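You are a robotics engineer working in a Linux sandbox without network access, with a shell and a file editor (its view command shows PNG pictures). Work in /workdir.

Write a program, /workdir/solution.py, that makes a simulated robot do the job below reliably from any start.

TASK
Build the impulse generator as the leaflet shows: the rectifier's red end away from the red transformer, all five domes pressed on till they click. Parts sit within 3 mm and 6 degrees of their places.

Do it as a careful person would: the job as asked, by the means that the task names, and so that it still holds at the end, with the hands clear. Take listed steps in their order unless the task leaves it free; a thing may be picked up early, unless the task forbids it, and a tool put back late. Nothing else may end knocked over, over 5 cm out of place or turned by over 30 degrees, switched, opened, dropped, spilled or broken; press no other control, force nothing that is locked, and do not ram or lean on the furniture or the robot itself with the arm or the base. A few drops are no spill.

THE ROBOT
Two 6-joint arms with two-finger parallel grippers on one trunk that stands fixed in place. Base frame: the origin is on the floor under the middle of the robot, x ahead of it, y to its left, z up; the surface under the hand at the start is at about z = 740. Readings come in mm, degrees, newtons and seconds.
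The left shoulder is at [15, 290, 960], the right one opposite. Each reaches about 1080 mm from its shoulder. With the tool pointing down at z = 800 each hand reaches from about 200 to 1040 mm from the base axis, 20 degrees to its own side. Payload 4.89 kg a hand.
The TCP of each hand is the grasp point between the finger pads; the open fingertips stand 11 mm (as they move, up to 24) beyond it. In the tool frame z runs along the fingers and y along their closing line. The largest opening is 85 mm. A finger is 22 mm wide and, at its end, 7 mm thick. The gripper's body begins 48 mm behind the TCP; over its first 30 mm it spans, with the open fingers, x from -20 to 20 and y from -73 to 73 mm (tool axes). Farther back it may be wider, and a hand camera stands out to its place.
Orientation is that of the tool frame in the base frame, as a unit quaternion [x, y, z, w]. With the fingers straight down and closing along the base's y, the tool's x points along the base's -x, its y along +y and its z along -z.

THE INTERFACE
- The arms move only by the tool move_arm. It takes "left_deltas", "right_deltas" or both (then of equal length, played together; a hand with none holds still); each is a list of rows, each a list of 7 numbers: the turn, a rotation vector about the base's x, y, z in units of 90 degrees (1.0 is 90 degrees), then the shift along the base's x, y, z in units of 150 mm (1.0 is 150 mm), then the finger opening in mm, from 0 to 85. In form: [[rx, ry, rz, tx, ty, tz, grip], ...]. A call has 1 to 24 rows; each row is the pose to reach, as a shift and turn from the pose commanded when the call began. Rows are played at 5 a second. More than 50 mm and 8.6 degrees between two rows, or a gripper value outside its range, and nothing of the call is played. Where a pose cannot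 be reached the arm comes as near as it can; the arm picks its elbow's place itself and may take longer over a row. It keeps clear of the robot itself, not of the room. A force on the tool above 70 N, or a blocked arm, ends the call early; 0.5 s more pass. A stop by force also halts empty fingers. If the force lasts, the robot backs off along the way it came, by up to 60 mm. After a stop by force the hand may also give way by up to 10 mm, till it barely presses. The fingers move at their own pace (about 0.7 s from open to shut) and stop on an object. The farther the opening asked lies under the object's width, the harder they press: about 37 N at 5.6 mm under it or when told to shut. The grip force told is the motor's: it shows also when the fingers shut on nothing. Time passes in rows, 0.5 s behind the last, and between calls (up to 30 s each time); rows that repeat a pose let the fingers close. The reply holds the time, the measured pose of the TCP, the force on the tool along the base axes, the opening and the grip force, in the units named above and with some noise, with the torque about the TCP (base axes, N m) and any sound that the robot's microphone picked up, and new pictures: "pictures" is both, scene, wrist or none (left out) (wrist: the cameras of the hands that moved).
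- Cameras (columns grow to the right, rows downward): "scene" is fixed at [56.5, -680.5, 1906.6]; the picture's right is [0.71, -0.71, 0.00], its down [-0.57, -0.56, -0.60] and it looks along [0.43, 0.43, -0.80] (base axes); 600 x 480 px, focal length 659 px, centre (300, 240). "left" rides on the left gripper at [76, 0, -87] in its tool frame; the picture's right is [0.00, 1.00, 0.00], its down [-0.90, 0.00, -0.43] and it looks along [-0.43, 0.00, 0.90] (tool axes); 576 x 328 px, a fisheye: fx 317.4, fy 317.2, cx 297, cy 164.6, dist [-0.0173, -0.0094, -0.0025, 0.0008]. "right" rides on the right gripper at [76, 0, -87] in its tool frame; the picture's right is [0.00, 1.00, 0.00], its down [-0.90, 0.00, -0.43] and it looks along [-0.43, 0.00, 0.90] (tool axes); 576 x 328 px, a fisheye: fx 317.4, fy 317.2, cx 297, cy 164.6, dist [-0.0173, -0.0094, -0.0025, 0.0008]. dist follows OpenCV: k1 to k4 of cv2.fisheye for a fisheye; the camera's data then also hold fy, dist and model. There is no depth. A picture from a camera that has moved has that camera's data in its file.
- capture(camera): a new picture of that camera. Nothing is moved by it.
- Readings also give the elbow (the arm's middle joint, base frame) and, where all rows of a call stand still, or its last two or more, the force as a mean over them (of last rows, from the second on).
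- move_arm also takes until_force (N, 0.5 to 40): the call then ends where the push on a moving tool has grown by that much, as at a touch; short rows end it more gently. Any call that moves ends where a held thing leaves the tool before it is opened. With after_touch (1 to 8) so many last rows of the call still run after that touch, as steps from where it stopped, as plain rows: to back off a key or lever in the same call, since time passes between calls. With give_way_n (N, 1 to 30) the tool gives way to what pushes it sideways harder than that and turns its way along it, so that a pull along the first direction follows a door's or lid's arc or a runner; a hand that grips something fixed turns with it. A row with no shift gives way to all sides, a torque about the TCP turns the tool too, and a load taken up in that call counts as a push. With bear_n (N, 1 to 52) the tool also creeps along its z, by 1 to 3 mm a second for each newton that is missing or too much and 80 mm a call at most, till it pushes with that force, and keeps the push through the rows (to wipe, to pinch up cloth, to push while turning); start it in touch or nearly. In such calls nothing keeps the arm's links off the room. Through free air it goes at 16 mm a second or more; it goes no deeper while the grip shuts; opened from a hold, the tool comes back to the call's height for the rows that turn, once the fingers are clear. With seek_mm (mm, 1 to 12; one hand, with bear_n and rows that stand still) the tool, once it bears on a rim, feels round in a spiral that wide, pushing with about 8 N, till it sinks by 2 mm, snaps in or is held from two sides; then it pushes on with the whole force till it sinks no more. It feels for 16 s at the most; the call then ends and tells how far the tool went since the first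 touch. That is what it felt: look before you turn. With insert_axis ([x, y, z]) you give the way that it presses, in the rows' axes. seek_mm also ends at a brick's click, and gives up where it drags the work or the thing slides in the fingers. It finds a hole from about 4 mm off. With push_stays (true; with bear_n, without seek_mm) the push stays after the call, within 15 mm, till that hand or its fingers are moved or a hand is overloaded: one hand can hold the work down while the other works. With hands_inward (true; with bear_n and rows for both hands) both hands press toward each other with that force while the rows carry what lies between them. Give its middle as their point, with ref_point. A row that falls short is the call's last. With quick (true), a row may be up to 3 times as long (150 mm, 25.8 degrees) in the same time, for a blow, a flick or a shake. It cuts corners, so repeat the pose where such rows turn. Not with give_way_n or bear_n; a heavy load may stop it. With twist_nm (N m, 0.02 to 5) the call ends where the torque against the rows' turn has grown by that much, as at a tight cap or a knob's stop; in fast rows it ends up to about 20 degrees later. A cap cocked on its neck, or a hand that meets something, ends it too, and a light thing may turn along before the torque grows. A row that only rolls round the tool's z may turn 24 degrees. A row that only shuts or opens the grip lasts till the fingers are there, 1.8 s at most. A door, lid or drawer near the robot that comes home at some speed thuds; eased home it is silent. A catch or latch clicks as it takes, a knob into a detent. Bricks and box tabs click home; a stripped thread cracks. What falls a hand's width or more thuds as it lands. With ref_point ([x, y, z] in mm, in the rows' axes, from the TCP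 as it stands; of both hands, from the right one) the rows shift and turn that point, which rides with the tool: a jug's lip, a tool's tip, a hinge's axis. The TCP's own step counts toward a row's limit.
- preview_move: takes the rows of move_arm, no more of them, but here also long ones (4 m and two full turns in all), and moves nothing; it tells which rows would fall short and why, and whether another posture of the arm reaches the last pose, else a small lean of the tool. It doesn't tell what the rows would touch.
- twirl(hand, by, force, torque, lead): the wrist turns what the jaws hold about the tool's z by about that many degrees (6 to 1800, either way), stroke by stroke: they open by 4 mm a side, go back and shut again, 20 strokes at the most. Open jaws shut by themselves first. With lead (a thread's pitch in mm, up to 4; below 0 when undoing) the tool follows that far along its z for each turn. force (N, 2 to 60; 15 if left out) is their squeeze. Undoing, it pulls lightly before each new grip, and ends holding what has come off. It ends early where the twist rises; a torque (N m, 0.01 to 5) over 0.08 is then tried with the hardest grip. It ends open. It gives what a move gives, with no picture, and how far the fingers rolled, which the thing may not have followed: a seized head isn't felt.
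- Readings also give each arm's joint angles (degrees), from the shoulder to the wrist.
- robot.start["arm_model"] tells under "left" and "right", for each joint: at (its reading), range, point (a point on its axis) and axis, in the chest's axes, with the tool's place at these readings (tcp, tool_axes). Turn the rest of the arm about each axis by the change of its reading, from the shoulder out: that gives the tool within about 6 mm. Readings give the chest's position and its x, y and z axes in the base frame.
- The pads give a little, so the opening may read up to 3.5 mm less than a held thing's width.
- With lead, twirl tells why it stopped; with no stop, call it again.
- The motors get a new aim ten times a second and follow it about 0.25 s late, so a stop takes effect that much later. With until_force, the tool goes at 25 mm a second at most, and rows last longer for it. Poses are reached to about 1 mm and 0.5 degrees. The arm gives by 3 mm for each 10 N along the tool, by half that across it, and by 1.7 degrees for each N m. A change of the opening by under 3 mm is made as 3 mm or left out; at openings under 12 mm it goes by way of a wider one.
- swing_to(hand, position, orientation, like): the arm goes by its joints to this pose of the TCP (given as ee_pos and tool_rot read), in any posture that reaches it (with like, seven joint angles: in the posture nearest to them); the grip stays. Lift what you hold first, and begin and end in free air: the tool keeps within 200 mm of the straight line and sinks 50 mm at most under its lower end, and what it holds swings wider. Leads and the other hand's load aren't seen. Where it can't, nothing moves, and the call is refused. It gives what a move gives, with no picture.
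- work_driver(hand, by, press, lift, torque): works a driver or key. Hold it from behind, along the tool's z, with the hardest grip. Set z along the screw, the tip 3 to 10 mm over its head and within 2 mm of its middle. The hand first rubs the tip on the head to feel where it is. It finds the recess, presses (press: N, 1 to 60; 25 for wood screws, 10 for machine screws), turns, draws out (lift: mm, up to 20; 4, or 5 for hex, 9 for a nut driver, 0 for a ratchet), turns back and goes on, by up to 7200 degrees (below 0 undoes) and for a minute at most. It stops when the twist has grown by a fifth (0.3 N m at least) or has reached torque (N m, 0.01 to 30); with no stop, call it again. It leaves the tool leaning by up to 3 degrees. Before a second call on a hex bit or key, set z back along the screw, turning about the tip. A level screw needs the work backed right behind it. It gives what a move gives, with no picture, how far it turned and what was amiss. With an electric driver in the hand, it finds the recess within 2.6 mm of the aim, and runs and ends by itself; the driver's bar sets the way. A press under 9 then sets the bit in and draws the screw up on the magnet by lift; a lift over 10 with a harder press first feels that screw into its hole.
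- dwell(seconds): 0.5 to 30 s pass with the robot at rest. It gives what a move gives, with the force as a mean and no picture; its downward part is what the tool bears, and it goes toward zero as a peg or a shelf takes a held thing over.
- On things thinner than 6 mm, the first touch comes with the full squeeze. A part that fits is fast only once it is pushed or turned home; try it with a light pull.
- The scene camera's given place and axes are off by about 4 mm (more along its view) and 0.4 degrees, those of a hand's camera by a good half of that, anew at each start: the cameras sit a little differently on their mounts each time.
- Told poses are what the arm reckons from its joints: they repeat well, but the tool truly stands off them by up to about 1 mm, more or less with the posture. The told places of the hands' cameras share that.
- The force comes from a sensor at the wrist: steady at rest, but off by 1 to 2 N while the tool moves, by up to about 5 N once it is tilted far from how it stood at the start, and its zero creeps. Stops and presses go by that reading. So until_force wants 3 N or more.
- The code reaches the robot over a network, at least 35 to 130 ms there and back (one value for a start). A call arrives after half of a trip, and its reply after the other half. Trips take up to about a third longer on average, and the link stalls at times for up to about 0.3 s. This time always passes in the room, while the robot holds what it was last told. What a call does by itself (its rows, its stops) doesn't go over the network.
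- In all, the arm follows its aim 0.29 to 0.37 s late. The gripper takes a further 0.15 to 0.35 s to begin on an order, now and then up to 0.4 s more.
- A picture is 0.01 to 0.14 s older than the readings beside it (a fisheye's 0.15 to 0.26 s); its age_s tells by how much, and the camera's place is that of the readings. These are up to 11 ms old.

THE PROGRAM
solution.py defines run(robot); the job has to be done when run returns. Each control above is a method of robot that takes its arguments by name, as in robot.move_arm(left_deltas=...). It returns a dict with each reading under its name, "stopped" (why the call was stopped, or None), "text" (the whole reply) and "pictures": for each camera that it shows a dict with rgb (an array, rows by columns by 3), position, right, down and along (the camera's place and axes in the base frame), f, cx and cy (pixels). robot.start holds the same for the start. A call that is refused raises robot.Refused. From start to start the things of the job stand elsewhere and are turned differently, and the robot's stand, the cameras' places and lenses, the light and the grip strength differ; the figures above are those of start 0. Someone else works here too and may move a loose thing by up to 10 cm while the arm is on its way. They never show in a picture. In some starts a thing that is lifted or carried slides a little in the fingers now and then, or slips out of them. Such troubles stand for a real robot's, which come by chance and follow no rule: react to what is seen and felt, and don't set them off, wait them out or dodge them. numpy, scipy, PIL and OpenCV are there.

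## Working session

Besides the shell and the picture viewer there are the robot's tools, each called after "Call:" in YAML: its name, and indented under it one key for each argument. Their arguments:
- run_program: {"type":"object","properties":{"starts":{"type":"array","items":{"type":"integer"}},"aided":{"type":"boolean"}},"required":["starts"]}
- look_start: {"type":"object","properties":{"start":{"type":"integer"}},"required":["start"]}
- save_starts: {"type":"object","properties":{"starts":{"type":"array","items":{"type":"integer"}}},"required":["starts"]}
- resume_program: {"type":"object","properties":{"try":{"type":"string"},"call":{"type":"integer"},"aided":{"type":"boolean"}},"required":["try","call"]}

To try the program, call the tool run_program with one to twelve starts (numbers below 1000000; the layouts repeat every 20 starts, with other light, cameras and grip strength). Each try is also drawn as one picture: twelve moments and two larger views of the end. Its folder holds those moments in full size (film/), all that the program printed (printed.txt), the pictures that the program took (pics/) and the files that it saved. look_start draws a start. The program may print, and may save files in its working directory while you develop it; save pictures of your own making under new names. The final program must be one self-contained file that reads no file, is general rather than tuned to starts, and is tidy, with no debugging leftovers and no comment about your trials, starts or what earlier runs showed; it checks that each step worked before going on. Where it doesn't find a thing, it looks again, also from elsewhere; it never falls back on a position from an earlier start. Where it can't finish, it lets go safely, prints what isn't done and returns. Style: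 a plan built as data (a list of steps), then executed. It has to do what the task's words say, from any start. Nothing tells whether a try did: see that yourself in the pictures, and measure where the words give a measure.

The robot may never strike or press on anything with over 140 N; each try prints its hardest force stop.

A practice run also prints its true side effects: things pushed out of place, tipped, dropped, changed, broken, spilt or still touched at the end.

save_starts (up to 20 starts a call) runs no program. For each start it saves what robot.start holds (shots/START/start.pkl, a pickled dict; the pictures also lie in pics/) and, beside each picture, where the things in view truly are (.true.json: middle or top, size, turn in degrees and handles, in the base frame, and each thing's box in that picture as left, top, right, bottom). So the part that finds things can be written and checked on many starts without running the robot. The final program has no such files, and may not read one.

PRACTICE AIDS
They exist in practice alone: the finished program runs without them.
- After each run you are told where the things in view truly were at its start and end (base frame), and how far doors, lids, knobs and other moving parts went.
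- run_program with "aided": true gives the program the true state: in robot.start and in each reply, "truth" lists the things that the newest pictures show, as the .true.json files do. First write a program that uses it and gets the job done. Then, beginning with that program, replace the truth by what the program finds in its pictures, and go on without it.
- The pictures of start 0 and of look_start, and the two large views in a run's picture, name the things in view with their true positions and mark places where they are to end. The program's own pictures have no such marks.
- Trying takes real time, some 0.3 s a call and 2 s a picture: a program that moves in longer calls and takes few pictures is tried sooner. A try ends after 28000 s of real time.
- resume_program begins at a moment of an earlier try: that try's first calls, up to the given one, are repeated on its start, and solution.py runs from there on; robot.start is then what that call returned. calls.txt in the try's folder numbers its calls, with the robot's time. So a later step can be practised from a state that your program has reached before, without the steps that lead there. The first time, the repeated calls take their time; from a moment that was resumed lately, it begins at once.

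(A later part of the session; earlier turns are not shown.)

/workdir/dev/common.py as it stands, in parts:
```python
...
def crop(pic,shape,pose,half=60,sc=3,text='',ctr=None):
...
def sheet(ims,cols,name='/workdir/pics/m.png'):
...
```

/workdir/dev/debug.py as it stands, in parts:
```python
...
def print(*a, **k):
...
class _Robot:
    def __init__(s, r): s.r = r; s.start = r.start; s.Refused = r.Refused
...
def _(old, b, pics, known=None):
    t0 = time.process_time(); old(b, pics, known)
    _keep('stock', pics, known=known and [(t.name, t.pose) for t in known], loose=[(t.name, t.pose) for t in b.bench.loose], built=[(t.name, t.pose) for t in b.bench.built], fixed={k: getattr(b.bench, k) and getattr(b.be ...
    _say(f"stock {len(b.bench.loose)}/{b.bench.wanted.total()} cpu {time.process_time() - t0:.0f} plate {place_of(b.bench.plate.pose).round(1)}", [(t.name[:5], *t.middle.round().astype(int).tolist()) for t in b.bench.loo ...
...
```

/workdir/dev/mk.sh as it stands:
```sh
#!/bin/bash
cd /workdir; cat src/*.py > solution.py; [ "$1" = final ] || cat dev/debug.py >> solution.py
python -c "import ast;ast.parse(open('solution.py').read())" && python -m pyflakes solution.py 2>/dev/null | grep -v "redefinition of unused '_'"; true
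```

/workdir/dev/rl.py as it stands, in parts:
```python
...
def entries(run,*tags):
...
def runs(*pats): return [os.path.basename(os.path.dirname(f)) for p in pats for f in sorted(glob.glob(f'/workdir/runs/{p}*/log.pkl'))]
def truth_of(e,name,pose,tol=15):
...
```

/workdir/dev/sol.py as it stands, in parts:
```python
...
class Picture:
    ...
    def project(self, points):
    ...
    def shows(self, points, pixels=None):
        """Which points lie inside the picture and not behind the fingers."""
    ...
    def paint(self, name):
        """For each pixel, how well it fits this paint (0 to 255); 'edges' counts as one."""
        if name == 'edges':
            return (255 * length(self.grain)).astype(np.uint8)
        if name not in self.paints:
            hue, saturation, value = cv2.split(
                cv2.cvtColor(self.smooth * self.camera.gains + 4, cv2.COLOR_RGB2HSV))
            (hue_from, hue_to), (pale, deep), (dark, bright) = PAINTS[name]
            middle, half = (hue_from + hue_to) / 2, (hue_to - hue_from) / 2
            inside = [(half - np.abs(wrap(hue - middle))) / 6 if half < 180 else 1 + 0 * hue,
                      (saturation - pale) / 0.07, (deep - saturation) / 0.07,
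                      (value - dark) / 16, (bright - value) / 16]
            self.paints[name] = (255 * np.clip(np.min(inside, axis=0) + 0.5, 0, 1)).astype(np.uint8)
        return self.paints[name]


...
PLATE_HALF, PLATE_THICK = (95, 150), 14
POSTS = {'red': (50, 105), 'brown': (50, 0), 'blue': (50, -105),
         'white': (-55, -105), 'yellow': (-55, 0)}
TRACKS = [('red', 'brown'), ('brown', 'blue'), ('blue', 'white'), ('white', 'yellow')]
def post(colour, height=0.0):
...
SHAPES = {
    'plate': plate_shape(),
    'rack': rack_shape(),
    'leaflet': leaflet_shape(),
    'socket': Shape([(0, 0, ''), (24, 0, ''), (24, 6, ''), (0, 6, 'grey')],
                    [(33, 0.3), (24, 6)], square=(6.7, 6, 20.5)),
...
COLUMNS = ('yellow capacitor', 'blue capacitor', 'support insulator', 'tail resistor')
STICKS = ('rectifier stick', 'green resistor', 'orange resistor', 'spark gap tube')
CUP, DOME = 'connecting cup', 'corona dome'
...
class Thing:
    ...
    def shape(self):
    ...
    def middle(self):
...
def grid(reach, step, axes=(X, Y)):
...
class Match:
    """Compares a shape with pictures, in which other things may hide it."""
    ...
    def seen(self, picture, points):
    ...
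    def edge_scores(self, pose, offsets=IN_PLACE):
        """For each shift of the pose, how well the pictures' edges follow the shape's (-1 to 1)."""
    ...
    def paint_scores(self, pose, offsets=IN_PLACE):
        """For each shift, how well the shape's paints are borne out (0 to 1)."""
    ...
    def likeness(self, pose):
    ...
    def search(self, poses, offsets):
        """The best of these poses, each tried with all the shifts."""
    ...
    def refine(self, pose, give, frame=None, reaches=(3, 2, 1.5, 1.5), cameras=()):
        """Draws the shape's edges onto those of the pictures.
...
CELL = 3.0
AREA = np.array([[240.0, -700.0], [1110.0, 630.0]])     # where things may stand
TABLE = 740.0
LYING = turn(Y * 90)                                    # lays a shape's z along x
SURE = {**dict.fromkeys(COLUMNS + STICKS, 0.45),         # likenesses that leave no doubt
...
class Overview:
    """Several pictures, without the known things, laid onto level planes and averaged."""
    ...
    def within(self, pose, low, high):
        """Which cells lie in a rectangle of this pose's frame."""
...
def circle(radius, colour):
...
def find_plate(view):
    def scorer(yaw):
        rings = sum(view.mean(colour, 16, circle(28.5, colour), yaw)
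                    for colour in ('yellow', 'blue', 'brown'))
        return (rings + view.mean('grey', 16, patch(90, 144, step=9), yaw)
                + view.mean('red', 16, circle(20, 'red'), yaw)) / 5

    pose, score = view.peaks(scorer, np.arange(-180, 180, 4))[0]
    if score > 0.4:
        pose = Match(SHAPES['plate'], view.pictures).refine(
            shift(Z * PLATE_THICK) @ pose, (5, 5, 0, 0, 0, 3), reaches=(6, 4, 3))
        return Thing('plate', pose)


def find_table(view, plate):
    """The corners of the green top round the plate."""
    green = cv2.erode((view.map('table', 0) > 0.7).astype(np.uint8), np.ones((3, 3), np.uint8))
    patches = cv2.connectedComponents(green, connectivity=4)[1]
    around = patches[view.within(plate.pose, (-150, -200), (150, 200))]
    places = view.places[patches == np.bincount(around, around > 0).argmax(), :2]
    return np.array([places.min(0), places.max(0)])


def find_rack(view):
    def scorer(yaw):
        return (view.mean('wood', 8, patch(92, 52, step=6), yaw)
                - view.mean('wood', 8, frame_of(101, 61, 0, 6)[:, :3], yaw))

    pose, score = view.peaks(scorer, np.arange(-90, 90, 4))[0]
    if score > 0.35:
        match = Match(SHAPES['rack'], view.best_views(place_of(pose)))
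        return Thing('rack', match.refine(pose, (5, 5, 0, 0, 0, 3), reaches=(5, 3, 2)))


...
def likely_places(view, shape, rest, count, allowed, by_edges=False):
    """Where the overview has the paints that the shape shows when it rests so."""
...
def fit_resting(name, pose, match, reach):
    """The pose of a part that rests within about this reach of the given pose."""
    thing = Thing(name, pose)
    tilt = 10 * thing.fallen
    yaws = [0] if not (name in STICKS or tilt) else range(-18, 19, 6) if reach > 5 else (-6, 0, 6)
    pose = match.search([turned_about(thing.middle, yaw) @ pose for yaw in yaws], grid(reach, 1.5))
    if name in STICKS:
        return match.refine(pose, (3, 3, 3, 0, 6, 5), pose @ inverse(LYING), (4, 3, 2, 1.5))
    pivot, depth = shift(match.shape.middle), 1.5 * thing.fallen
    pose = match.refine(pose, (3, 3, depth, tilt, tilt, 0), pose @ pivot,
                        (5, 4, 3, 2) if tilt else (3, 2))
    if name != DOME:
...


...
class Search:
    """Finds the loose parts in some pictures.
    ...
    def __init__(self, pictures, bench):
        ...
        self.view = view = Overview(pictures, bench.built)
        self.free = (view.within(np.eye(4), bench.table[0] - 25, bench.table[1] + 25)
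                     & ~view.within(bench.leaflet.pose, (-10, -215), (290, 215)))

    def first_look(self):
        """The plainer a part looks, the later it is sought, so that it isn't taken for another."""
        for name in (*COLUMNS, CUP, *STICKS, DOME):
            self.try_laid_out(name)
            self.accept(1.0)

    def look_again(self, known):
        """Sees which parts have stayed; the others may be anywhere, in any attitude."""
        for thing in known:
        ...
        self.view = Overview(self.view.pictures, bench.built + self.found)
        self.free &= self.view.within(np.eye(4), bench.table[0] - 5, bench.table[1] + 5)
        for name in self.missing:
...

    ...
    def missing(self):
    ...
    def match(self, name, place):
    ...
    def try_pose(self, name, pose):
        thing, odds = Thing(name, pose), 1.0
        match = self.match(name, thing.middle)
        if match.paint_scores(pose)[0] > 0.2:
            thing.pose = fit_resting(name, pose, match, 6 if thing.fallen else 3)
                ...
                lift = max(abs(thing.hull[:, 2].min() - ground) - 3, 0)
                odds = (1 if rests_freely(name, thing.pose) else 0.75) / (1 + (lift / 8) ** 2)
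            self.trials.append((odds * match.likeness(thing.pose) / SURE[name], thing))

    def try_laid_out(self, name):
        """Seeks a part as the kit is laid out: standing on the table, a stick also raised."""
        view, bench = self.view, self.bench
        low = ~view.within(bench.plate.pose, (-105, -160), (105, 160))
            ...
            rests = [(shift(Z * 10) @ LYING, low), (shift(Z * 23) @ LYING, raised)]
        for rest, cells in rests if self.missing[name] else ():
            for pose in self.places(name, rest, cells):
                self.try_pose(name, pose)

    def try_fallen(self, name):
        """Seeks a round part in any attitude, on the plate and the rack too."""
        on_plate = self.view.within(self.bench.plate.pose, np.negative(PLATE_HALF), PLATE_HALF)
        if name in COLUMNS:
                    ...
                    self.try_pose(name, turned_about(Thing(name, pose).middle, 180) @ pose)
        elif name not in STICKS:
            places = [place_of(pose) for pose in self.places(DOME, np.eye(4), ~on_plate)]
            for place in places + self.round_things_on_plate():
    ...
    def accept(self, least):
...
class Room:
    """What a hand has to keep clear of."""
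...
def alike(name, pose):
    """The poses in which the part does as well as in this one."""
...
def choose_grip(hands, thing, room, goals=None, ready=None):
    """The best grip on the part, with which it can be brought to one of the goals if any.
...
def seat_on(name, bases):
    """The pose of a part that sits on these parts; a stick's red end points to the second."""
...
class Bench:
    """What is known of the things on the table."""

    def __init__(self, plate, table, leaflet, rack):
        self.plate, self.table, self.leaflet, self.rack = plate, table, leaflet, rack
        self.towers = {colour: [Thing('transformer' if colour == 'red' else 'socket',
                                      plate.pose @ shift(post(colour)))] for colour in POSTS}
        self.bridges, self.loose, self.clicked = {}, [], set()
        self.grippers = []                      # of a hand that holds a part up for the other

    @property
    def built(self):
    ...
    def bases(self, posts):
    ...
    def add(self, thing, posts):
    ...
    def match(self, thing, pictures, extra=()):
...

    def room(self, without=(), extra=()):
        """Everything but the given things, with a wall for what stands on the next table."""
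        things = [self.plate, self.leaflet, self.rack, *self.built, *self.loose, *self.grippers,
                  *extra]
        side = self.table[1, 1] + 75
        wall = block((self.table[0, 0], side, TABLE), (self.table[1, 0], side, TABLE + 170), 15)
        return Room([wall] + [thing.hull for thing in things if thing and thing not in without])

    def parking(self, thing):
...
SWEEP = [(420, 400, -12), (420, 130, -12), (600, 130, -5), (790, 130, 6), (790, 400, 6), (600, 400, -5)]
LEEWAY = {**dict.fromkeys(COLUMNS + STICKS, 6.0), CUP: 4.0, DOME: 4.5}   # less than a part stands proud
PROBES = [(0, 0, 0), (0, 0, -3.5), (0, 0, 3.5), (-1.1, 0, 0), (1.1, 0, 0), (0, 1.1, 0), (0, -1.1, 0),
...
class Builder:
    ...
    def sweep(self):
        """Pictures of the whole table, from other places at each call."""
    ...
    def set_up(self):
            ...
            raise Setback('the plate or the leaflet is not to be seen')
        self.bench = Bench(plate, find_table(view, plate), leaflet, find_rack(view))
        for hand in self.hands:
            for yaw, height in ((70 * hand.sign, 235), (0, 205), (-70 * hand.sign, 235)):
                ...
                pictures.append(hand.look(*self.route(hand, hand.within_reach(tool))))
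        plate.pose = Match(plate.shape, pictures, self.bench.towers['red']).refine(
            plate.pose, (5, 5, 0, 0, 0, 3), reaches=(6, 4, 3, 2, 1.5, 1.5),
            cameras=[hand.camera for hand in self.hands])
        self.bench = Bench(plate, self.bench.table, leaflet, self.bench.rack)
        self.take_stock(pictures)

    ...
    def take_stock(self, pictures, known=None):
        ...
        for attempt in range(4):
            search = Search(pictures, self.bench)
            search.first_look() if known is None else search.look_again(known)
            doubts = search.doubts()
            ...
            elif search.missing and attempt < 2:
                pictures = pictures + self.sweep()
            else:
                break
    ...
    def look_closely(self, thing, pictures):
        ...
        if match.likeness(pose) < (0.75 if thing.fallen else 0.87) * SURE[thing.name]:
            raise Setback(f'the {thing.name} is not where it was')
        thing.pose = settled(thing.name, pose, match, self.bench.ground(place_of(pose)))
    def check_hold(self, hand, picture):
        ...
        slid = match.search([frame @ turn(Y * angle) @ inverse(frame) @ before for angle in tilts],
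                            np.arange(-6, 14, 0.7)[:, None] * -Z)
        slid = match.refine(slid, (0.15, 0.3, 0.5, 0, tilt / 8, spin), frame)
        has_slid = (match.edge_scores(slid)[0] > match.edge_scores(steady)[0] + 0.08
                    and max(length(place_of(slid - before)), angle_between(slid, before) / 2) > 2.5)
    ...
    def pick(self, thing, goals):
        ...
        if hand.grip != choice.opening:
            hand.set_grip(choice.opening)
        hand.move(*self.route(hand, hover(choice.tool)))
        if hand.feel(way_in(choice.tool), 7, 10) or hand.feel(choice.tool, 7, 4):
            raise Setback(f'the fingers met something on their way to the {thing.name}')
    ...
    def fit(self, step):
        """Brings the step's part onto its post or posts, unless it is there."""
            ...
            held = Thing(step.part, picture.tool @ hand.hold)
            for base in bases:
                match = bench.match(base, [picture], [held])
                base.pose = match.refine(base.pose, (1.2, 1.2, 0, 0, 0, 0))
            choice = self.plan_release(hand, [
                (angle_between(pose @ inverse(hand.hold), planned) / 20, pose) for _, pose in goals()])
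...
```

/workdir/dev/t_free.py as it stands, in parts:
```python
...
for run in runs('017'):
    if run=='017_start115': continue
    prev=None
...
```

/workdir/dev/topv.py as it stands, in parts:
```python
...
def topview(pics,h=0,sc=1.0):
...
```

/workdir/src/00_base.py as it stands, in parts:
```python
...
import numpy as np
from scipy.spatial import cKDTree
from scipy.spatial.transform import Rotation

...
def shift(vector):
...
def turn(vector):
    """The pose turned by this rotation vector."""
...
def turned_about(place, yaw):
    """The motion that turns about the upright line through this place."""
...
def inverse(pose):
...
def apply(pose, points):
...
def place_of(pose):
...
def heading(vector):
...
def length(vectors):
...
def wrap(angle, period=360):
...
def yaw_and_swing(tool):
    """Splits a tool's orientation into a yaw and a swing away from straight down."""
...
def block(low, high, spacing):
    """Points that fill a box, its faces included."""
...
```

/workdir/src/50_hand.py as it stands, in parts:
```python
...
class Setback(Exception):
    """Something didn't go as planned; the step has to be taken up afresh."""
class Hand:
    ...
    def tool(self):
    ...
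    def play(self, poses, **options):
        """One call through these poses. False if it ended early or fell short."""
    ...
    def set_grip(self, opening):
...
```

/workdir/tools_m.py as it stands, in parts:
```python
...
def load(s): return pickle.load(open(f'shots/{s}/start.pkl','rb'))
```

```bash
cd /workdir/dev && cat > t_base2.py <<'E'
from rl import *
import re
lv={}
for run in runs('009','010','011','015','017'):
    if run in('017_start115','017_start112'): continue
    L=open(f'/workdir/runs/{run}/log.txt').read().splitlines()
    for a,b,c in zip(L,L[1:],L[2:]):
        m=re.search(r'touch \[(.*?)\]',a); n=re.search(r'lower (.*) -> (\w+) .* part \[(.*)\]',b) or ('snap' in b and re.search(r'lower (.*) -> (\w+) .* part \[(.*)\]',c))
        if m and n and float(n[3].split()[2])>800: lv.setdefault('stick' if n[1] in STICKS else 'col' if n[1] in COLUMNS else n[1],[]).append(round(float(m[1].split()[2])-12))
for k,v in lv.items(): print(k,sorted(Counter(v).items()))
D={}
for run in runs('017'):
    if run=='017_start115': continue
    plate=None; prev=None
    for e in entries(run,'hold','sits','stock'):
        if e['tag']=='stock': plate=e['fixed']['plate']
        if e['tag']=='sits' and prev and prev['tag']=='hold' and e['call']-prev['call']<12:
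            p=prev['pics'][0]; held=Thing(prev['name'],p.tool@prev['hold']); built=[Thing(*x) for x in e['built']]
            if e['ok']: built=[t for t in built if not (t.name==e['name'] and np.allclose(t.pose,e['pose']))]
            for n,pose in e['bases']:
                m=Match(SHAPES[n],[p],[t for t in built if t.name!='socket' and not np.allclose(t.pose,pose)]+[held])
                nom=min((apply(plate,post(c)) for c in POSTS),key=lambda q:length((q-place_of(pose))[:2])); a=shift((nom-place_of(pose))*(1,1,0))@pose
                offs=grid(3,.5); s=shift(offs[m.edge_scores(a,offs).argmax()])@a; q=m.refine(s,(1.2,1.2,0,0,0,0),reaches=(2,1.5,1.5))
                d=length(place_of(q-pose)); D.setdefault(n[:5]+'<'+e['name'][:4],[]).append((d,length(place_of(q-a))))
                if d>.5: print(run,e['call'],n,e['name'],'old',place_of(pose-a).round(1),'%.2f'%m.edge_scores(pose)[0],'new',place_of(q-a).round(1),'%.2f'%m.edge_scores(q)[0])
        prev=e
print({k:np.max(v,0).round(1).tolist() for k,v in D.items()})
E
python t_base2.py
```

```text
col [(-6, 41), (-5, 8), (-4, 1), (0, 46), (1, 2), (6, 5), (7, 10), (11, 1), (12, 2), (13, 2)]
connecting cup [(-6, 31), (-5, 29), (-1, 5), (0, 29), (1, 30), (2, 9), (7, 2), (8, 1)]
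stick [(-9, 1), (-6, 28), (-5, 15), (-4, 3), (-2, 1), (0, 24), (1, 11)]
corona dome [(-5, 1), (-4, 46), (-3, 4), (-2, 1), (0, 1), (1, 2), (2, 36), (3, 2), (5, 2), (6, 14), (8, 1), (9, 9), (11, 1), (12, 9)]
017_start104 166 support insulator connecting cup old [0.3 0.2 0. ] 0.50 new [1.1 0.4 0. ] 0.51
017_start114 657 connecting cup corona dome old [2.8 2.1 0. ] 0.16 new [ 0.9 -0.3  0. ] 0.63
{'socke<supp': [0.0, 0.7], 'socke<blue': [0.0, 0.7], 'socke<tail': [0.0, 1.0], 'socke<yell': [0.0, 0.8], 'trans<conn': [0.0, 0.6], 'suppo<conn': [0.8, 1.2], 'blue <conn': [0.0, 1.2], 'tail <conn': [0.1, 0.6], 'yello<conn': [0.0, 0.6], 'conne<rect': [0.1, 1.4], 'conne<gree': [0.1, 1.7], 'conne<spar': [0.0, 1.0], 'conne<oran': [0.1, 1.6], 'conne<coro': [3.1, 1.6]}
```

```bash
cd /workdir/dev && cat > t_112.py <<'E'
from rl import *
e=next(entries('017_start112','stock')); F=e['fixed']; print(len(e['pics']))
B=Bench(Thing('plate',F['plate']),e['table'],Thing('leaflet',F['leaflet']),Thing('rack',F['rack']))
S=Search(e['pics'],B); S.found=[Thing(*x) for x in e['loose']]; S.try_laid_out('orange resistor')
for m,t in S.trials: print(round(m,2),t.middle.round(1),round(heading(t.pose[:3,2])))
v=S.view; raised=v.within(B.plate.pose,(-115,-170),(115,170))
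for q in likely_places(v,SHAPES['orange resistor'],shift(Z*23)@LYING,10,raised&S.free): print('peak',apply(inverse(B.plate.pose),place_of(q)).round(),round(heading(q[:3,2])))
tp=shift((640,21,765))@turn(Z*179)@LYING; m=S.match('orange resistor',place_of(tp)); print('truth',m.likeness(tp),m.paint_scores(tp)); q=fit_resting('orange resistor',tp,m,3); print(m.likeness(q),place_of(q))
sheet([crop(p,SHAPES['orange resistor'],tp,60,3) for p in m.pictures[:3]],3)
E
python t_112.py
```

```text
18
0.33 [635.3  21.6 761.2] 133
0.4 [726.7 115.  764.7] -93
0.0 [690.3  74.1 760.7] 159
0.31 [703.6 150.6 758.5] -176
peak [-12.  13.   9.] 120
peak [ 81. 103.   9.] -90
peak [45. 67.  9.] 165
peak [ 51. 133.   9.] 180
peak [ 45. -56.   9.] 165
peak [81. 46.  9.] 90
peak [42. 40.  9.] 15
peak [-51. -44.   9.] 15
peak [ 81. -44.   9.] -90
peak [ 81. -98.   9.] 90
truth 0.47588535858096354 [0.59575545]
0.5121131727745019 [640.9935363   21.06238756 764.29790469]
```

View /workdir/pics/m.png

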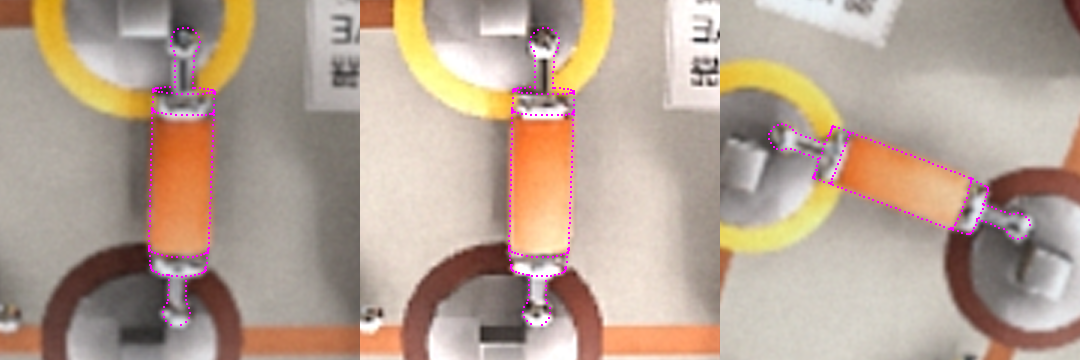

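```bash
cd /workdir && python - <<'E'
def sub(f,a,b):
    s=open(f).read(); assert s.count(a)==1,(f,a,s.count(a)); open(f,'w').write(s.replace(a,b))
B,PI,F,P,BE,J=('src/'+x+'.py' for x in('00_base','10_picture','40_find','60_plan','70_bench','80_job'))
sub(B,'from scipy.spatial import cKDTree\n','from scipy.ndimage import binary_erosion\nfrom scipy.spatial import cKDTree\n')
# glare
sub(PI,'''            middle, half = (hue_from + hue_to) / 2, (hue_to - hue_from) / 2
            inside = [(half - np.abs(wrap(hue - middle))) / 6 if half < 180 else 1 + 0 * hue,
                      (saturation - pale) / 0.07, (deep - saturation) / 0.07,
''','''            middle, half = (hue_from + hue_to) / 2, (hue_to - hue_from) / 2
            glare = np.clip((self.smooth.max(-1) - 238) / 12, 0, 1)     # it pales and shifts a hue
            inside = [(half + 12 * glare - np.abs(wrap(hue - middle))) / 6 + (half == 180),
                      (saturation - pale * (1 - 0.4 * glare)) / 0.07, (deep - saturation) / 0.07,
''')
sub(F,'[1110.0, 630.0]','[1110.0, 700.0]')
sub(F,'''def find_table(view, plate):''','''def calibrate(plate, pictures, others):
    """Corrects the plate's pose and the cameras' mounts, each of these from several guesses."""
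    cameras = list(dict.fromkeys(picture.camera for picture in pictures))
    for camera in cameras:
        match = Match(plate.shape, [own for own in pictures if own.camera is camera], others)
        fits = []
        for guess in grid(0.8, 0.8, np.eye(6)[3:5]):
            camera.mount = guess
            pose = match.refine(plate.pose, PLATE_GIVE, reaches=(5, 3, 2, 1.5), cameras=[camera])
            fits.append((match.edge_scores(pose)[0], camera.mount, pose))
        _, camera.mount, plate.pose = max(fits, key=lambda fit: fit[0])
    plate.pose = Match(plate.shape, pictures, others).refine(plate.pose, PLATE_GIVE, cameras=cameras)


def find_table(view, plate):''')
sub(F,'''            shift(Z * PLATE_THICK) @ pose, (5, 5, 0, 0, 0, 3), reaches=(6, 4, 3))''','''            shift(Z * PLATE_THICK) @ pose, PLATE_GIVE, reaches=(6, 4, 3))''')
sub(F,'''LYING = turn(Y * 90) ''','''PLATE_GIVE = (5, 5, 0, 0, 0, 3)
LYING = turn(Y * 90) ''')
sub(F,'''def find_rack(view):''','''def find_clutter(pictures, table):
    """What stands on the blue table next to this one: points through which no top is seen."""
    axes = (np.arange(*table[:, 0], 6), table[1, 1] + np.arange(45, 285, 6),
            TABLE + np.arange(3, 175, 6))
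    points = np.stack(np.meshgrid(*axes, indexing='ij'), -1)
    solid = np.ones(points.shape[:-1], bool)
    for picture in pictures:
        bare = cv2.erode(np.maximum(picture.paint('table'), picture.paint('blue')), np.ones((5, 5)))
        pixels = picture.project(points[solid])
        through = picture.shows(points[solid], pixels)
        through[through] = bare[tuple(pixels[through].astype(int).T[::-1])] > 127
        solid[solid] = ~through
    return points[solid & ~binary_erosion(solid)]


def find_rack(view):''')
sub(F,'''        self.free = (view.within(np.eye(4), bench.table[0] - 25, bench.table[1] + 25)
                     & ~view.within(bench.leaflet.pose, (-10, -215), (290, 215)))
''','''        self.free = (view.within(np.eye(4), bench.table[0] - 25, bench.table[1] + (25, 200))
                     & ~view.within(bench.leaflet.pose, (-10, -215), (290, 215))
                     & (cKDTree(bench.clutter).query(view.places, distance_upper_bound=9)[0] > 8))
''')
sub(F,'''bench.table[0] - 5, bench.table[1] + 5)''','''bench.table[0] - 5, bench.table[1] + (5, 200))''')
sub(F,'''        thing, odds = Thing(name, pose), 1.0
        match = self.match(name, thing.middle)
''','''        thing = Thing(name, pose)
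        match = self.match(name, thing.middle)
        odds = 0.87 ** sum(length(thing.middle - place) < 25 for place in self.bench.tried_in_vain)
''')
sub(F,'''                odds = (1 if rests''','''                odds *= (1 if rests''')
sub(F,'''    def try_laid_out(self, name):
        """Seeks a part as the kit is laid out: standing on the table, a stick also raised."""
''','''    def laid_out(self, name):
        """Likely poses as the kit is laid out: standing on the table, a stick also raised."""
''')
sub(F,'''        for rest, cells in rests if self.missing[name] else ():
            for pose in self.places(name, rest, cells):
                self.try_pose(name, pose)

    def try_fallen(self, name):
        """Seeks a round part in any attitude, on the plate and the rack too."""
''','''        return [pose for rest, cells in rests for pose in self.places(name, rest, cells)]

    def try_fallen(self, name):
        """Seeks a part in any attitude, on the plate and the rack too."""
''')
sub(F,'''        elif name not in STICKS:
            places =''','''        elif name in STICKS:
            for pose in self.laid_out(name):
                turned = [turned_about(place_of(pose), yaw) @ pose for yaw in range(0, 360, 10)]
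                self.try_pose(name, self.match(name, place_of(pose)).search(turned, grid(12, 2)))
        else:
            places =''')
sub(F,'''            self.try_laid_out(name)
            self.accept(1.0)
''','''            for pose in self.laid_out(name):
                self.try_pose(name, pose)
            self.accept(1.0)
''')
sub(F,'''            self.try_laid_out(name)
            self.try_fallen(name)
''','''            for pose in self.laid_out(name):
                self.try_pose(name, pose)
            self.try_fallen(name)
''')
sub(BE,'''    def __init__(self, plate, table, leaflet, rack):
        self.plate, self.table, self.leaflet, self.rack = plate, table, leaflet, rack
''','''    def __init__(self, plate, table, leaflet, rack, clutter):
        self.plate, self.table, self.leaflet, self.rack = plate, table, leaflet, rack
        self.clutter = clutter
''')
sub(BE,'''        self.grippers = []                      # of a hand that holds a part up for the other
''','''        self.grippers = []                      # of a hand that holds a part up for the other
        self.tried_in_vain = []                 # places where a part seemed to be but wasn't
''')
sub(BE,'''        """Everything but the given things, with a wall for what stands on the next table."""
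        things = [self.plate, self.leaflet, self.rack, *self.built, *self.loose, *self.grippers,
                  *extra]
        side = self.table[1, 1] + 75
        wall = block((self.table[0, 0], side, TABLE), (self.table[1, 0], side, TABLE + 170), 15)
        return Room([wall] + [thing.hull for thing in things if thing and thing not in without])
''','''        things = [self.plate, self.leaflet, self.rack, *self.built, *self.loose, *self.grippers]
        return Room([thing.hull for thing in (*things, *extra) if thing and thing not in without]
                    + [self.clutter])
''')
sub(J,'''        self.bench = Bench(plate, find_table(view, plate), leaflet, find_rack(view))
''','''        table, rack = find_table(view, plate), find_rack(view)
        self.bench = Bench(plate, table, leaflet, rack, find_clutter(pictures, table))
''')
sub(J,'''        plate.pose = Match(plate.shape, pictures, self.bench.towers['red']).refine(
            plate.pose, (5, 5, 0, 0, 0, 3), reaches=(6, 4, 3, 2, 1.5, 1.5),
            cameras=[hand.camera for hand in self.hands])
        self.bench = Bench(plate, self.bench.table, leaflet, self.bench.rack)
''','''        calibrate(plate, pictures, self.bench.towers['red'])
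        self.bench = Bench(plate, table, leaflet, rack, find_clutter(pictures, table))
''')
sub(J,'''                pictures = pictures + self.sweep()
            else:''','''                pictures, known = pictures + self.sweep(), known or search.found
            else:''')
sub(J,'''            raise Setback(f'the {thing.name} is not where it was')''','''            self.bench.tried_in_vain.append(thing.middle)
            raise Setback(f'the {thing.name} is not where it was')''')
sub(J,'''            hand.set_grip(choice.opening)
            raise Setback(f'the fingers missed''','''            hand.set_grip(choice.opening)
            self.bench.tried_in_vain.append(thing.middle)
            raise Setback(f'the fingers missed''')
sub(J,'''                            np.arange(-6, 14, 0.7)[:, None] * -Z)
        slid = match.refine(slid, (0.15, 0.3, 0.5, 0, tilt / 8, spin), frame)
''','''                            apply(turn(Z * heading(tool[:3, 0])), block((-1.4, 0, -22), (1.4, 0, 6), 0.7)))
        slid = match.refine(slid, (0.3, 0.3, 0.5, 0, tilt / 8, spin), frame)
''')
sub(J,'''LEEWAY = {**dict.fromkeys(COLUMNS + STICKS, 6.0), CUP: 4.0, DOME: 4.5}   # less than a part stands proud''',
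'''LEEWAY = {**dict.fromkeys(COLUMNS + STICKS, 6.5), CUP: 7.0, DOME: 7.3}   # less than a miss leaves''')
sub(J,'''            for base in bases:
                match = bench.match(base, [picture], [held])
                base.pose = match.refine(base.pose, (1.2, 1.2, 0, 0, 0, 0))
''','''            for colour in step.posts:
                bench.locate_top(colour, picture, held)
''')
sub(BE,'''    def room(self, without''','''    def locate_top(self, colour, picture, held):
        """Sees where the top part of a tower stands within its play."""
        foot, top = self.towers[colour][0], self.towers[colour][-1]
        match, offsets = self.match(top, [picture], [held]), grid(3, 0.5)
        pose = shift((apply(self.plate.pose, post(colour)) - place_of(top.pose)) * (1, 1, 0)) @ top.pose
        scores = match.edge_scores(pose, offsets) - 0.02 * length(offsets)
        top.pose = match.refine(shift(offsets[scores.argmax()]) @ pose, (1.2, 1.2, 0, 0, 0, 0),
                                reaches=(2, 1.5, 1.5))

    def room(self, without''')
sub(BE,'''        foot, top = self.towers[colour][0], self.towers[colour][-1]
''','''        top = self.towers[colour][-1]
''')
sub('dev/debug.py',"table=b.bench.table)","table=b.bench.table, clutter=b.bench.clutter)")
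sub('dev/lb.py',"Thing('rack',F['rack']))","Thing('rack',F['rack']),e['clutter'])")
E
cat > dev/t_new.py <<'E'
from rl import *
from topv import topview
ims=[]
for run in runs('017'):
    e=next(entries(run,'stock')); F=e['fixed']; pics=e['pics']; cams={}
    raw=next(x for x in pickle.load(open(f'/workdir/runs/{run}/log.pkl','rb')) if x['tag']=='stock')
    old={}
    for p,r in zip(pics,raw['pics']):
        old[r['side']]=p.camera.mount; p.camera=cams.setdefault(r['side'],p.camera); p.camera.mount=np.zeros(6); old[r['side']]=r['mount']
    t0=time.process_time(); v=Overview(pics[:12]); P=find_plate(v); c0=find_clutter(pics[:12],e['table']); t1=time.process_time()
    calibrate(P,pics,[Thing('transformer',P.pose@shift(post('red')))]); t2=time.process_time(); c=find_clutter(pics,e['table'])
    B=Bench(P,e['table'],Thing('leaflet',F['leaflet']),Thing('rack',F['rack']),c); S=Search(pics,B); S.first_look(); n=len(S.found); S.accept(.72)
    errs=[length(t.middle-(truth_of(e,t.name,t.pose) or {'centre':t.middle})['centre']) for t in S.found]
    print(run,place_of(P.pose).round(1),{k:(cams[k].mount-old[k]).round(1).tolist() for k in cams},f'{t1-t0:.0f}s {t2-t1:.0f}s',len(c0),len(c),'sure',n,len(S.found),'maxerr %.1f'%max(errs),flush=True)
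    im=topview(pics[:12],10,.6); q=lambda x,y:(int((700-y)*.6),int((1110-x)*.6)); im2=im.copy()
    for x,y,z in c[np.argsort(c[:,2])]: cv2.circle(im2,q(x,y),1,tuple(int(k) for k in cv2.applyColorMap(np.uint8([[(z-740)*1.45]]),cv2.COLORMAP_JET)[0,0]),-1)
    ims.append(im2[:,:280])
sheet(ims,4)
E
cd dev; python t_new.py
```

```text
017_start104 [694.6   9.4 754. ] {'left': [-0.0, -0.0, -0.0, -0.0, 0.0, 0.0], 'right': [0.0, -0.0, -0.0, -0.0, -0.0, -0.0]} 5s 2s 15043 14656 sure 17 18 maxerr 2.3
017_start107 [595.1  59.7 754. ] {'left': [-0.0, 0.0, -0.0, 0.0, 0.0, 0.0], 'right': [0.0, 0.0, -0.0, 0.0, -0.0, -0.0]} 5s 2s 18145 18243 sure 18 18 maxerr 1.4
017_start109 [ 644.3 -139.9  754. ] {'left': [0.0, 0.0, 0.0, 0.0, -0.0, -0.0], 'right': [-0.0, -0.0, 0.0, -0.0, 0.0, 0.0]} 5s 2s 15200 15163 sure 17 18 maxerr 1.6
017_start110 [545.2   9.9 754. ] {'left': [-0.0, 0.0, -0.0, 0.0, 0.0, -0.0], 'right': [0.0, -0.0, -0.0, -0.0, -0.0, -0.0]} 5s 2s 20206 19988 sure 18 18 maxerr 4.3
017_start112 [645.2   9.7 754. ] {'left': [-0.0, 0.0, -0.0, -0.0, 0.0, -0.0], 'right': [0.0, 0.0, -0.0, 0.0, -0.0, -0.0]} 4s 2s 16044 15855 sure 17 17 maxerr 2.1
017_start114 [695.3  59.5 754. ] {'left': [0.0, 0.0, 0.0, 0.0, -0.0, -0.0], 'right': [0.0, -0.1, 0.0, -0.0, -0.0, -0.0]} 4s 2s 16211 16162 sure 18 18 maxerr 1.8
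017_start115 [695.6 -90.4 754. ] {'left': [-3.4, -8.3, -3.6, -0.5, -0.1, 0.4], 'right': [-0.0, 0.5, 0.3, -0.0, -0.0, -0.0]} 4s 2s 14118 14035 sure 18 18 maxerr 2.3
017_start119 [745.2 -40.1 754. ] {'left': [0.0, 0.1, -0.0, 0.0, -0.0, -0.0], 'right': [0.0, -0.0, -0.0, -0.0, -0.0, -0.0]} 4s 2s 13915 13771 sure 18 18 maxerr 1.2
```

View /workdir/pics/m.png

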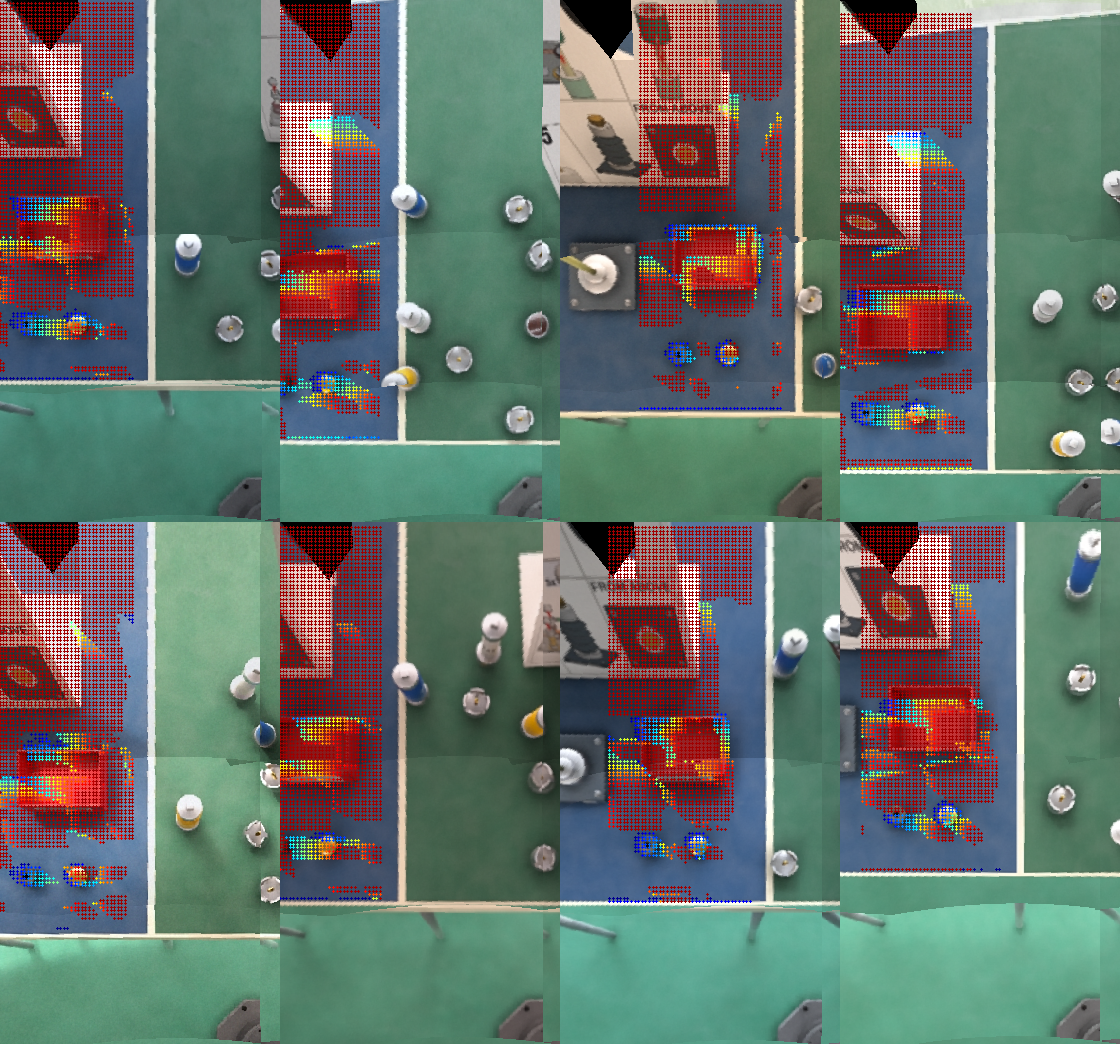

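```bash
cd /workdir && python - <<'E'
import re
def sub(f,a,b):
    s=open(f).read(); assert s.count(a)==1,(f,a,s.count(a)); open(f,'w').write(s.replace(a,b))
B,PI,F,P,BE,J=('src/'+x+'.py' for x in('00_base','10_picture','40_find','60_plan','70_bench','80_job'))
s=open(F).read(); a=s.index('def find_clutter'); b=s.index('def find_rack')
s=s[:a]+'''class Clutter:
    """What stands on the blue table next to this one: all through which no top has been seen."""

    def __init__(self, table):
        axes = (np.arange(*table[:, 0], 6), table[1, 1] + np.arange(45, 285, 6),
                TABLE + np.arange(3, 175, 6))
        self.points = np.stack(np.meshgrid(*axes, indexing='ij'), -1)
        self.solid = np.ones(self.points.shape[:-1], bool)

    @property
    def hull(self):
        return self.points[self.solid & ~binary_erosion(self.solid)]

    def carve(self, pictures):
        for picture in pictures:
            bare = np.maximum(picture.paint('table'), picture.paint('blue'))
            bare = cv2.erode(bare, np.ones((5, 5))) > 127
            points = self.points[self.solid]
            pixels = picture.project(points)
            through = picture.shows(points, pixels)
            through[through] = bare[tuple(pixels[through].astype(int).T[::-1])]
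            self.solid[self.solid] = ~through
            self.solid = np.logical_and.accumulate(self.solid, axis=2)


'''+s[b:]; open(F,'w').write(s)
sub(F,'''                     & (cKDTree(bench.clutter).query(view.places, distance_upper_bound=9)[0] > 8))
''','''                     & (cKDTree(bench.clutter.hull).query(view.places, distance_upper_bound=9)[0] > 8))
''')
sub(BE,'''    def __init__(self, plate, table, leaflet, rack, clutter):
        self.plate, self.table, self.leaflet, self.rack = plate, table, leaflet, rack
        self.clutter = clutter
''','''    def __init__(self, plate, table, leaflet, rack):
        self.plate, self.table, self.leaflet, self.rack = plate, table, leaflet, rack
        self.clutter = Clutter(table)
''')
sub(BE,'''        things = [self.plate, self.leaflet, self.rack, *self.built, *self.loose, *self.grippers]
        return Room([thing.hull for thing in (*things, *extra) if thing and thing not in without]
                    + [self.clutter])
''','''        things = [self.plate, self.leaflet, self.rack, self.clutter, *self.built, *self.loose,
                  *self.grippers, *extra]
        return Room([thing.hull for thing in things if thing and thing not in without])
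''')
sub(J,'''        table, rack = find_table(view, plate), find_rack(view)
        self.bench = Bench(plate, table, leaflet, rack, find_clutter(pictures, table))
''','''        self.bench = Bench(plate, find_table(view, plate), leaflet, find_rack(view))
        self.bench.clutter.carve(pictures)
''')
sub(J,'''        self.bench = Bench(plate, table, leaflet, rack, find_clutter(pictures, table))
''','''        self.bench = Bench(plate, self.bench.table, leaflet, self.bench.rack)
''')
sub(J,'''            search = Search(pictures, self.bench)
''','''            self.bench.clutter.carve(pictures)
            search = Search(pictures, self.bench)
''')
sub('dev/debug.py',"clutter=b.bench.clutter)","clutter=np.packbits(b.bench.clutter.solid))")
sub('dev/lb.py',"Thing('rack',F['rack']),e['clutter'])","Thing('rack',F['rack']))\n    B.clutter.solid=np.unpackbits(e['clutter'])[:B.clutter.solid.size].reshape(B.clutter.solid.shape)>0")
E
cat > dev/t_new2.py <<'E'
from rl import *
from topv import topview
class R: pass
def bench_of(e):
    F=e['fixed']; B=Bench(Thing('plate',F['plate']),e['table'],Thing('leaflet',F['leaflet']),Thing('rack',F['rack']))
    for n,p in e['built']:
        if n in('socket','transformer'): continue
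        if n in STICKS: B.add(Thing(n,p),min(TRACKS,key=lambda t:length((apply(F['plate'],(post(t[0])+post(t[1]))/2)-place_of(p))[:2])))
        else: B.add(Thing(n,p),(min(POSTS,key=lambda c:length((place_of(B.towers[c][0].pose)-place_of(p))[:2])),))
    return B
if __name__=='__main__':
  ims=[]
  for run,k in (('017_start112',0),('017_start119',1),('017_start109',2),('017_start109',3),('017_start110',1)):
    for i,e in enumerate(entries(run,'stock')):
        if i==0: first=e
        if i==k: break
    B=bench_of(e); B.clutter.carve(first['pics']); pics=e['pics'][:12] if k else e['pics']; B.clutter.carve(pics); t0=time.process_time()
    S=Search(pics,B); S.look_again([Thing(*x) for x in (e['known'] or e['loose'])]); S.accept(.72); B.loose=S.found
    new=[(round(m,2),t.name[:5],t.middle.round().tolist()) for m,t in sorted(S.trials,key=lambda x:-x[0]) if not any(length(t.middle-Thing(*x).middle)<5 for x in (e['known'] or e['loose']))]
    print(run,k,len(B.clutter.hull),dict(S.missing),'%.0fs'%(time.process_time()-t0),new[:4])
    r=R(); r.start=pickle.load(open('/workdir/shots/0/start.pkl','rb')); b=Builder(r); b.bench=B
    for h in b.hands: h.aim=h.home
    for t in B.loose:
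        if t.middle[1]>B.table[1,1]:
            c=choose_grip(b.hands,t,B.room([t]),[(0.,p) for p in alike(CUP,seat_on(CUP,B.bases(['yellow'])))]); print('   grip',t.middle.round(),c.cost,c.hand and (c.opening,yaw_and_swing(c.tool)))
    c=B.clutter.hull; im=topview(pics[:12],10,.6); q=lambda x,y:(int((700-y)*.6),int((1110-x)*.6))
    for x,y,z in c[np.argsort(c[:,2])]: cv2.circle(im,q(x,y),1,tuple(int(k) for k in cv2.applyColorMap(np.uint8([[(z-740)*1.45]]),cv2.COLORMAP_JET)[0,0]),-1)
    ims.append(im[:,:260])
  sheet(ims,5)
E
cd dev; python t_new2.py
```

```text
017_start112 0 7349 {} 17s [(np.float64(1.17), 'orang', [641.0, 21.0, 764.0]), (np.float64(0.65), 'orang', [691.0, -42.0, 755.0]), (np.float64(0.54), 'orang', [1082.0, 446.0, 750.0]), (np.float64(0.53), 'orang', [1081.0, 446.0, 750.0])]
017_start119 1 6718 {} 68s [(np.float64(1.26), 'conne', [666.0, 432.0, 757.0]), (np.float64(1.26), 'conne', [666.0, 432.0, 757.0]), (np.float64(1.26), 'conne', [666.0, 432.0, 757.0]), (np.float64(1.26), 'conne', [666.0, 432.0, 758.0])]
   grip [666. 432. 757.] 0.19528828991351715 (56.0, (40.0, array([ 0.00000006, -0.        ,  0.        ])))
017_start109 2 6884 {} 59s [(np.float64(1.36), 'conne', [477.0, 416.0, 757.0]), (np.float64(1.36), 'conne', [477.0, 416.0, 757.0]), (np.float64(1.36), 'conne', [477.0, 416.0, 757.0]), (np.float64(1.33), 'conne', [477.0, 416.0, 757.0])]
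   grip [477. 416. 757.] 0.1229390679838253 (56.0, (10.0, array([ 0.00000006, -0.        ,  0.        ])))
017_start109 3 6639 {} 49s [(np.float64(1.26), 'conne', [477.0, 416.0, 757.0]), (np.float64(1.26), 'conne', [477.0, 416.0, 757.0]), (np.float64(1.26), 'conne', [477.0, 416.0, 757.0]), (np.float64(1.25), 'conne', [477.0, 416.0, 757.0])]
   grip [477. 416. 757.] 0.09661812177439791 (56.0, (20.0, array([ 0.00000006, -0.        ,  0.        ])))
017_start110 1 9922 {} 42s [(np.float64(1.38), 'conne', [527.0, 216.0, 757.0]), (np.float64(1.38), 'conne', [527.0, 216.0, 757.0]), (np.float64(1.38), 'conne', [527.0, 216.0, 757.0]), (np.float64(1.38), 'conne', [527.0, 216.0, 757.0])]
```

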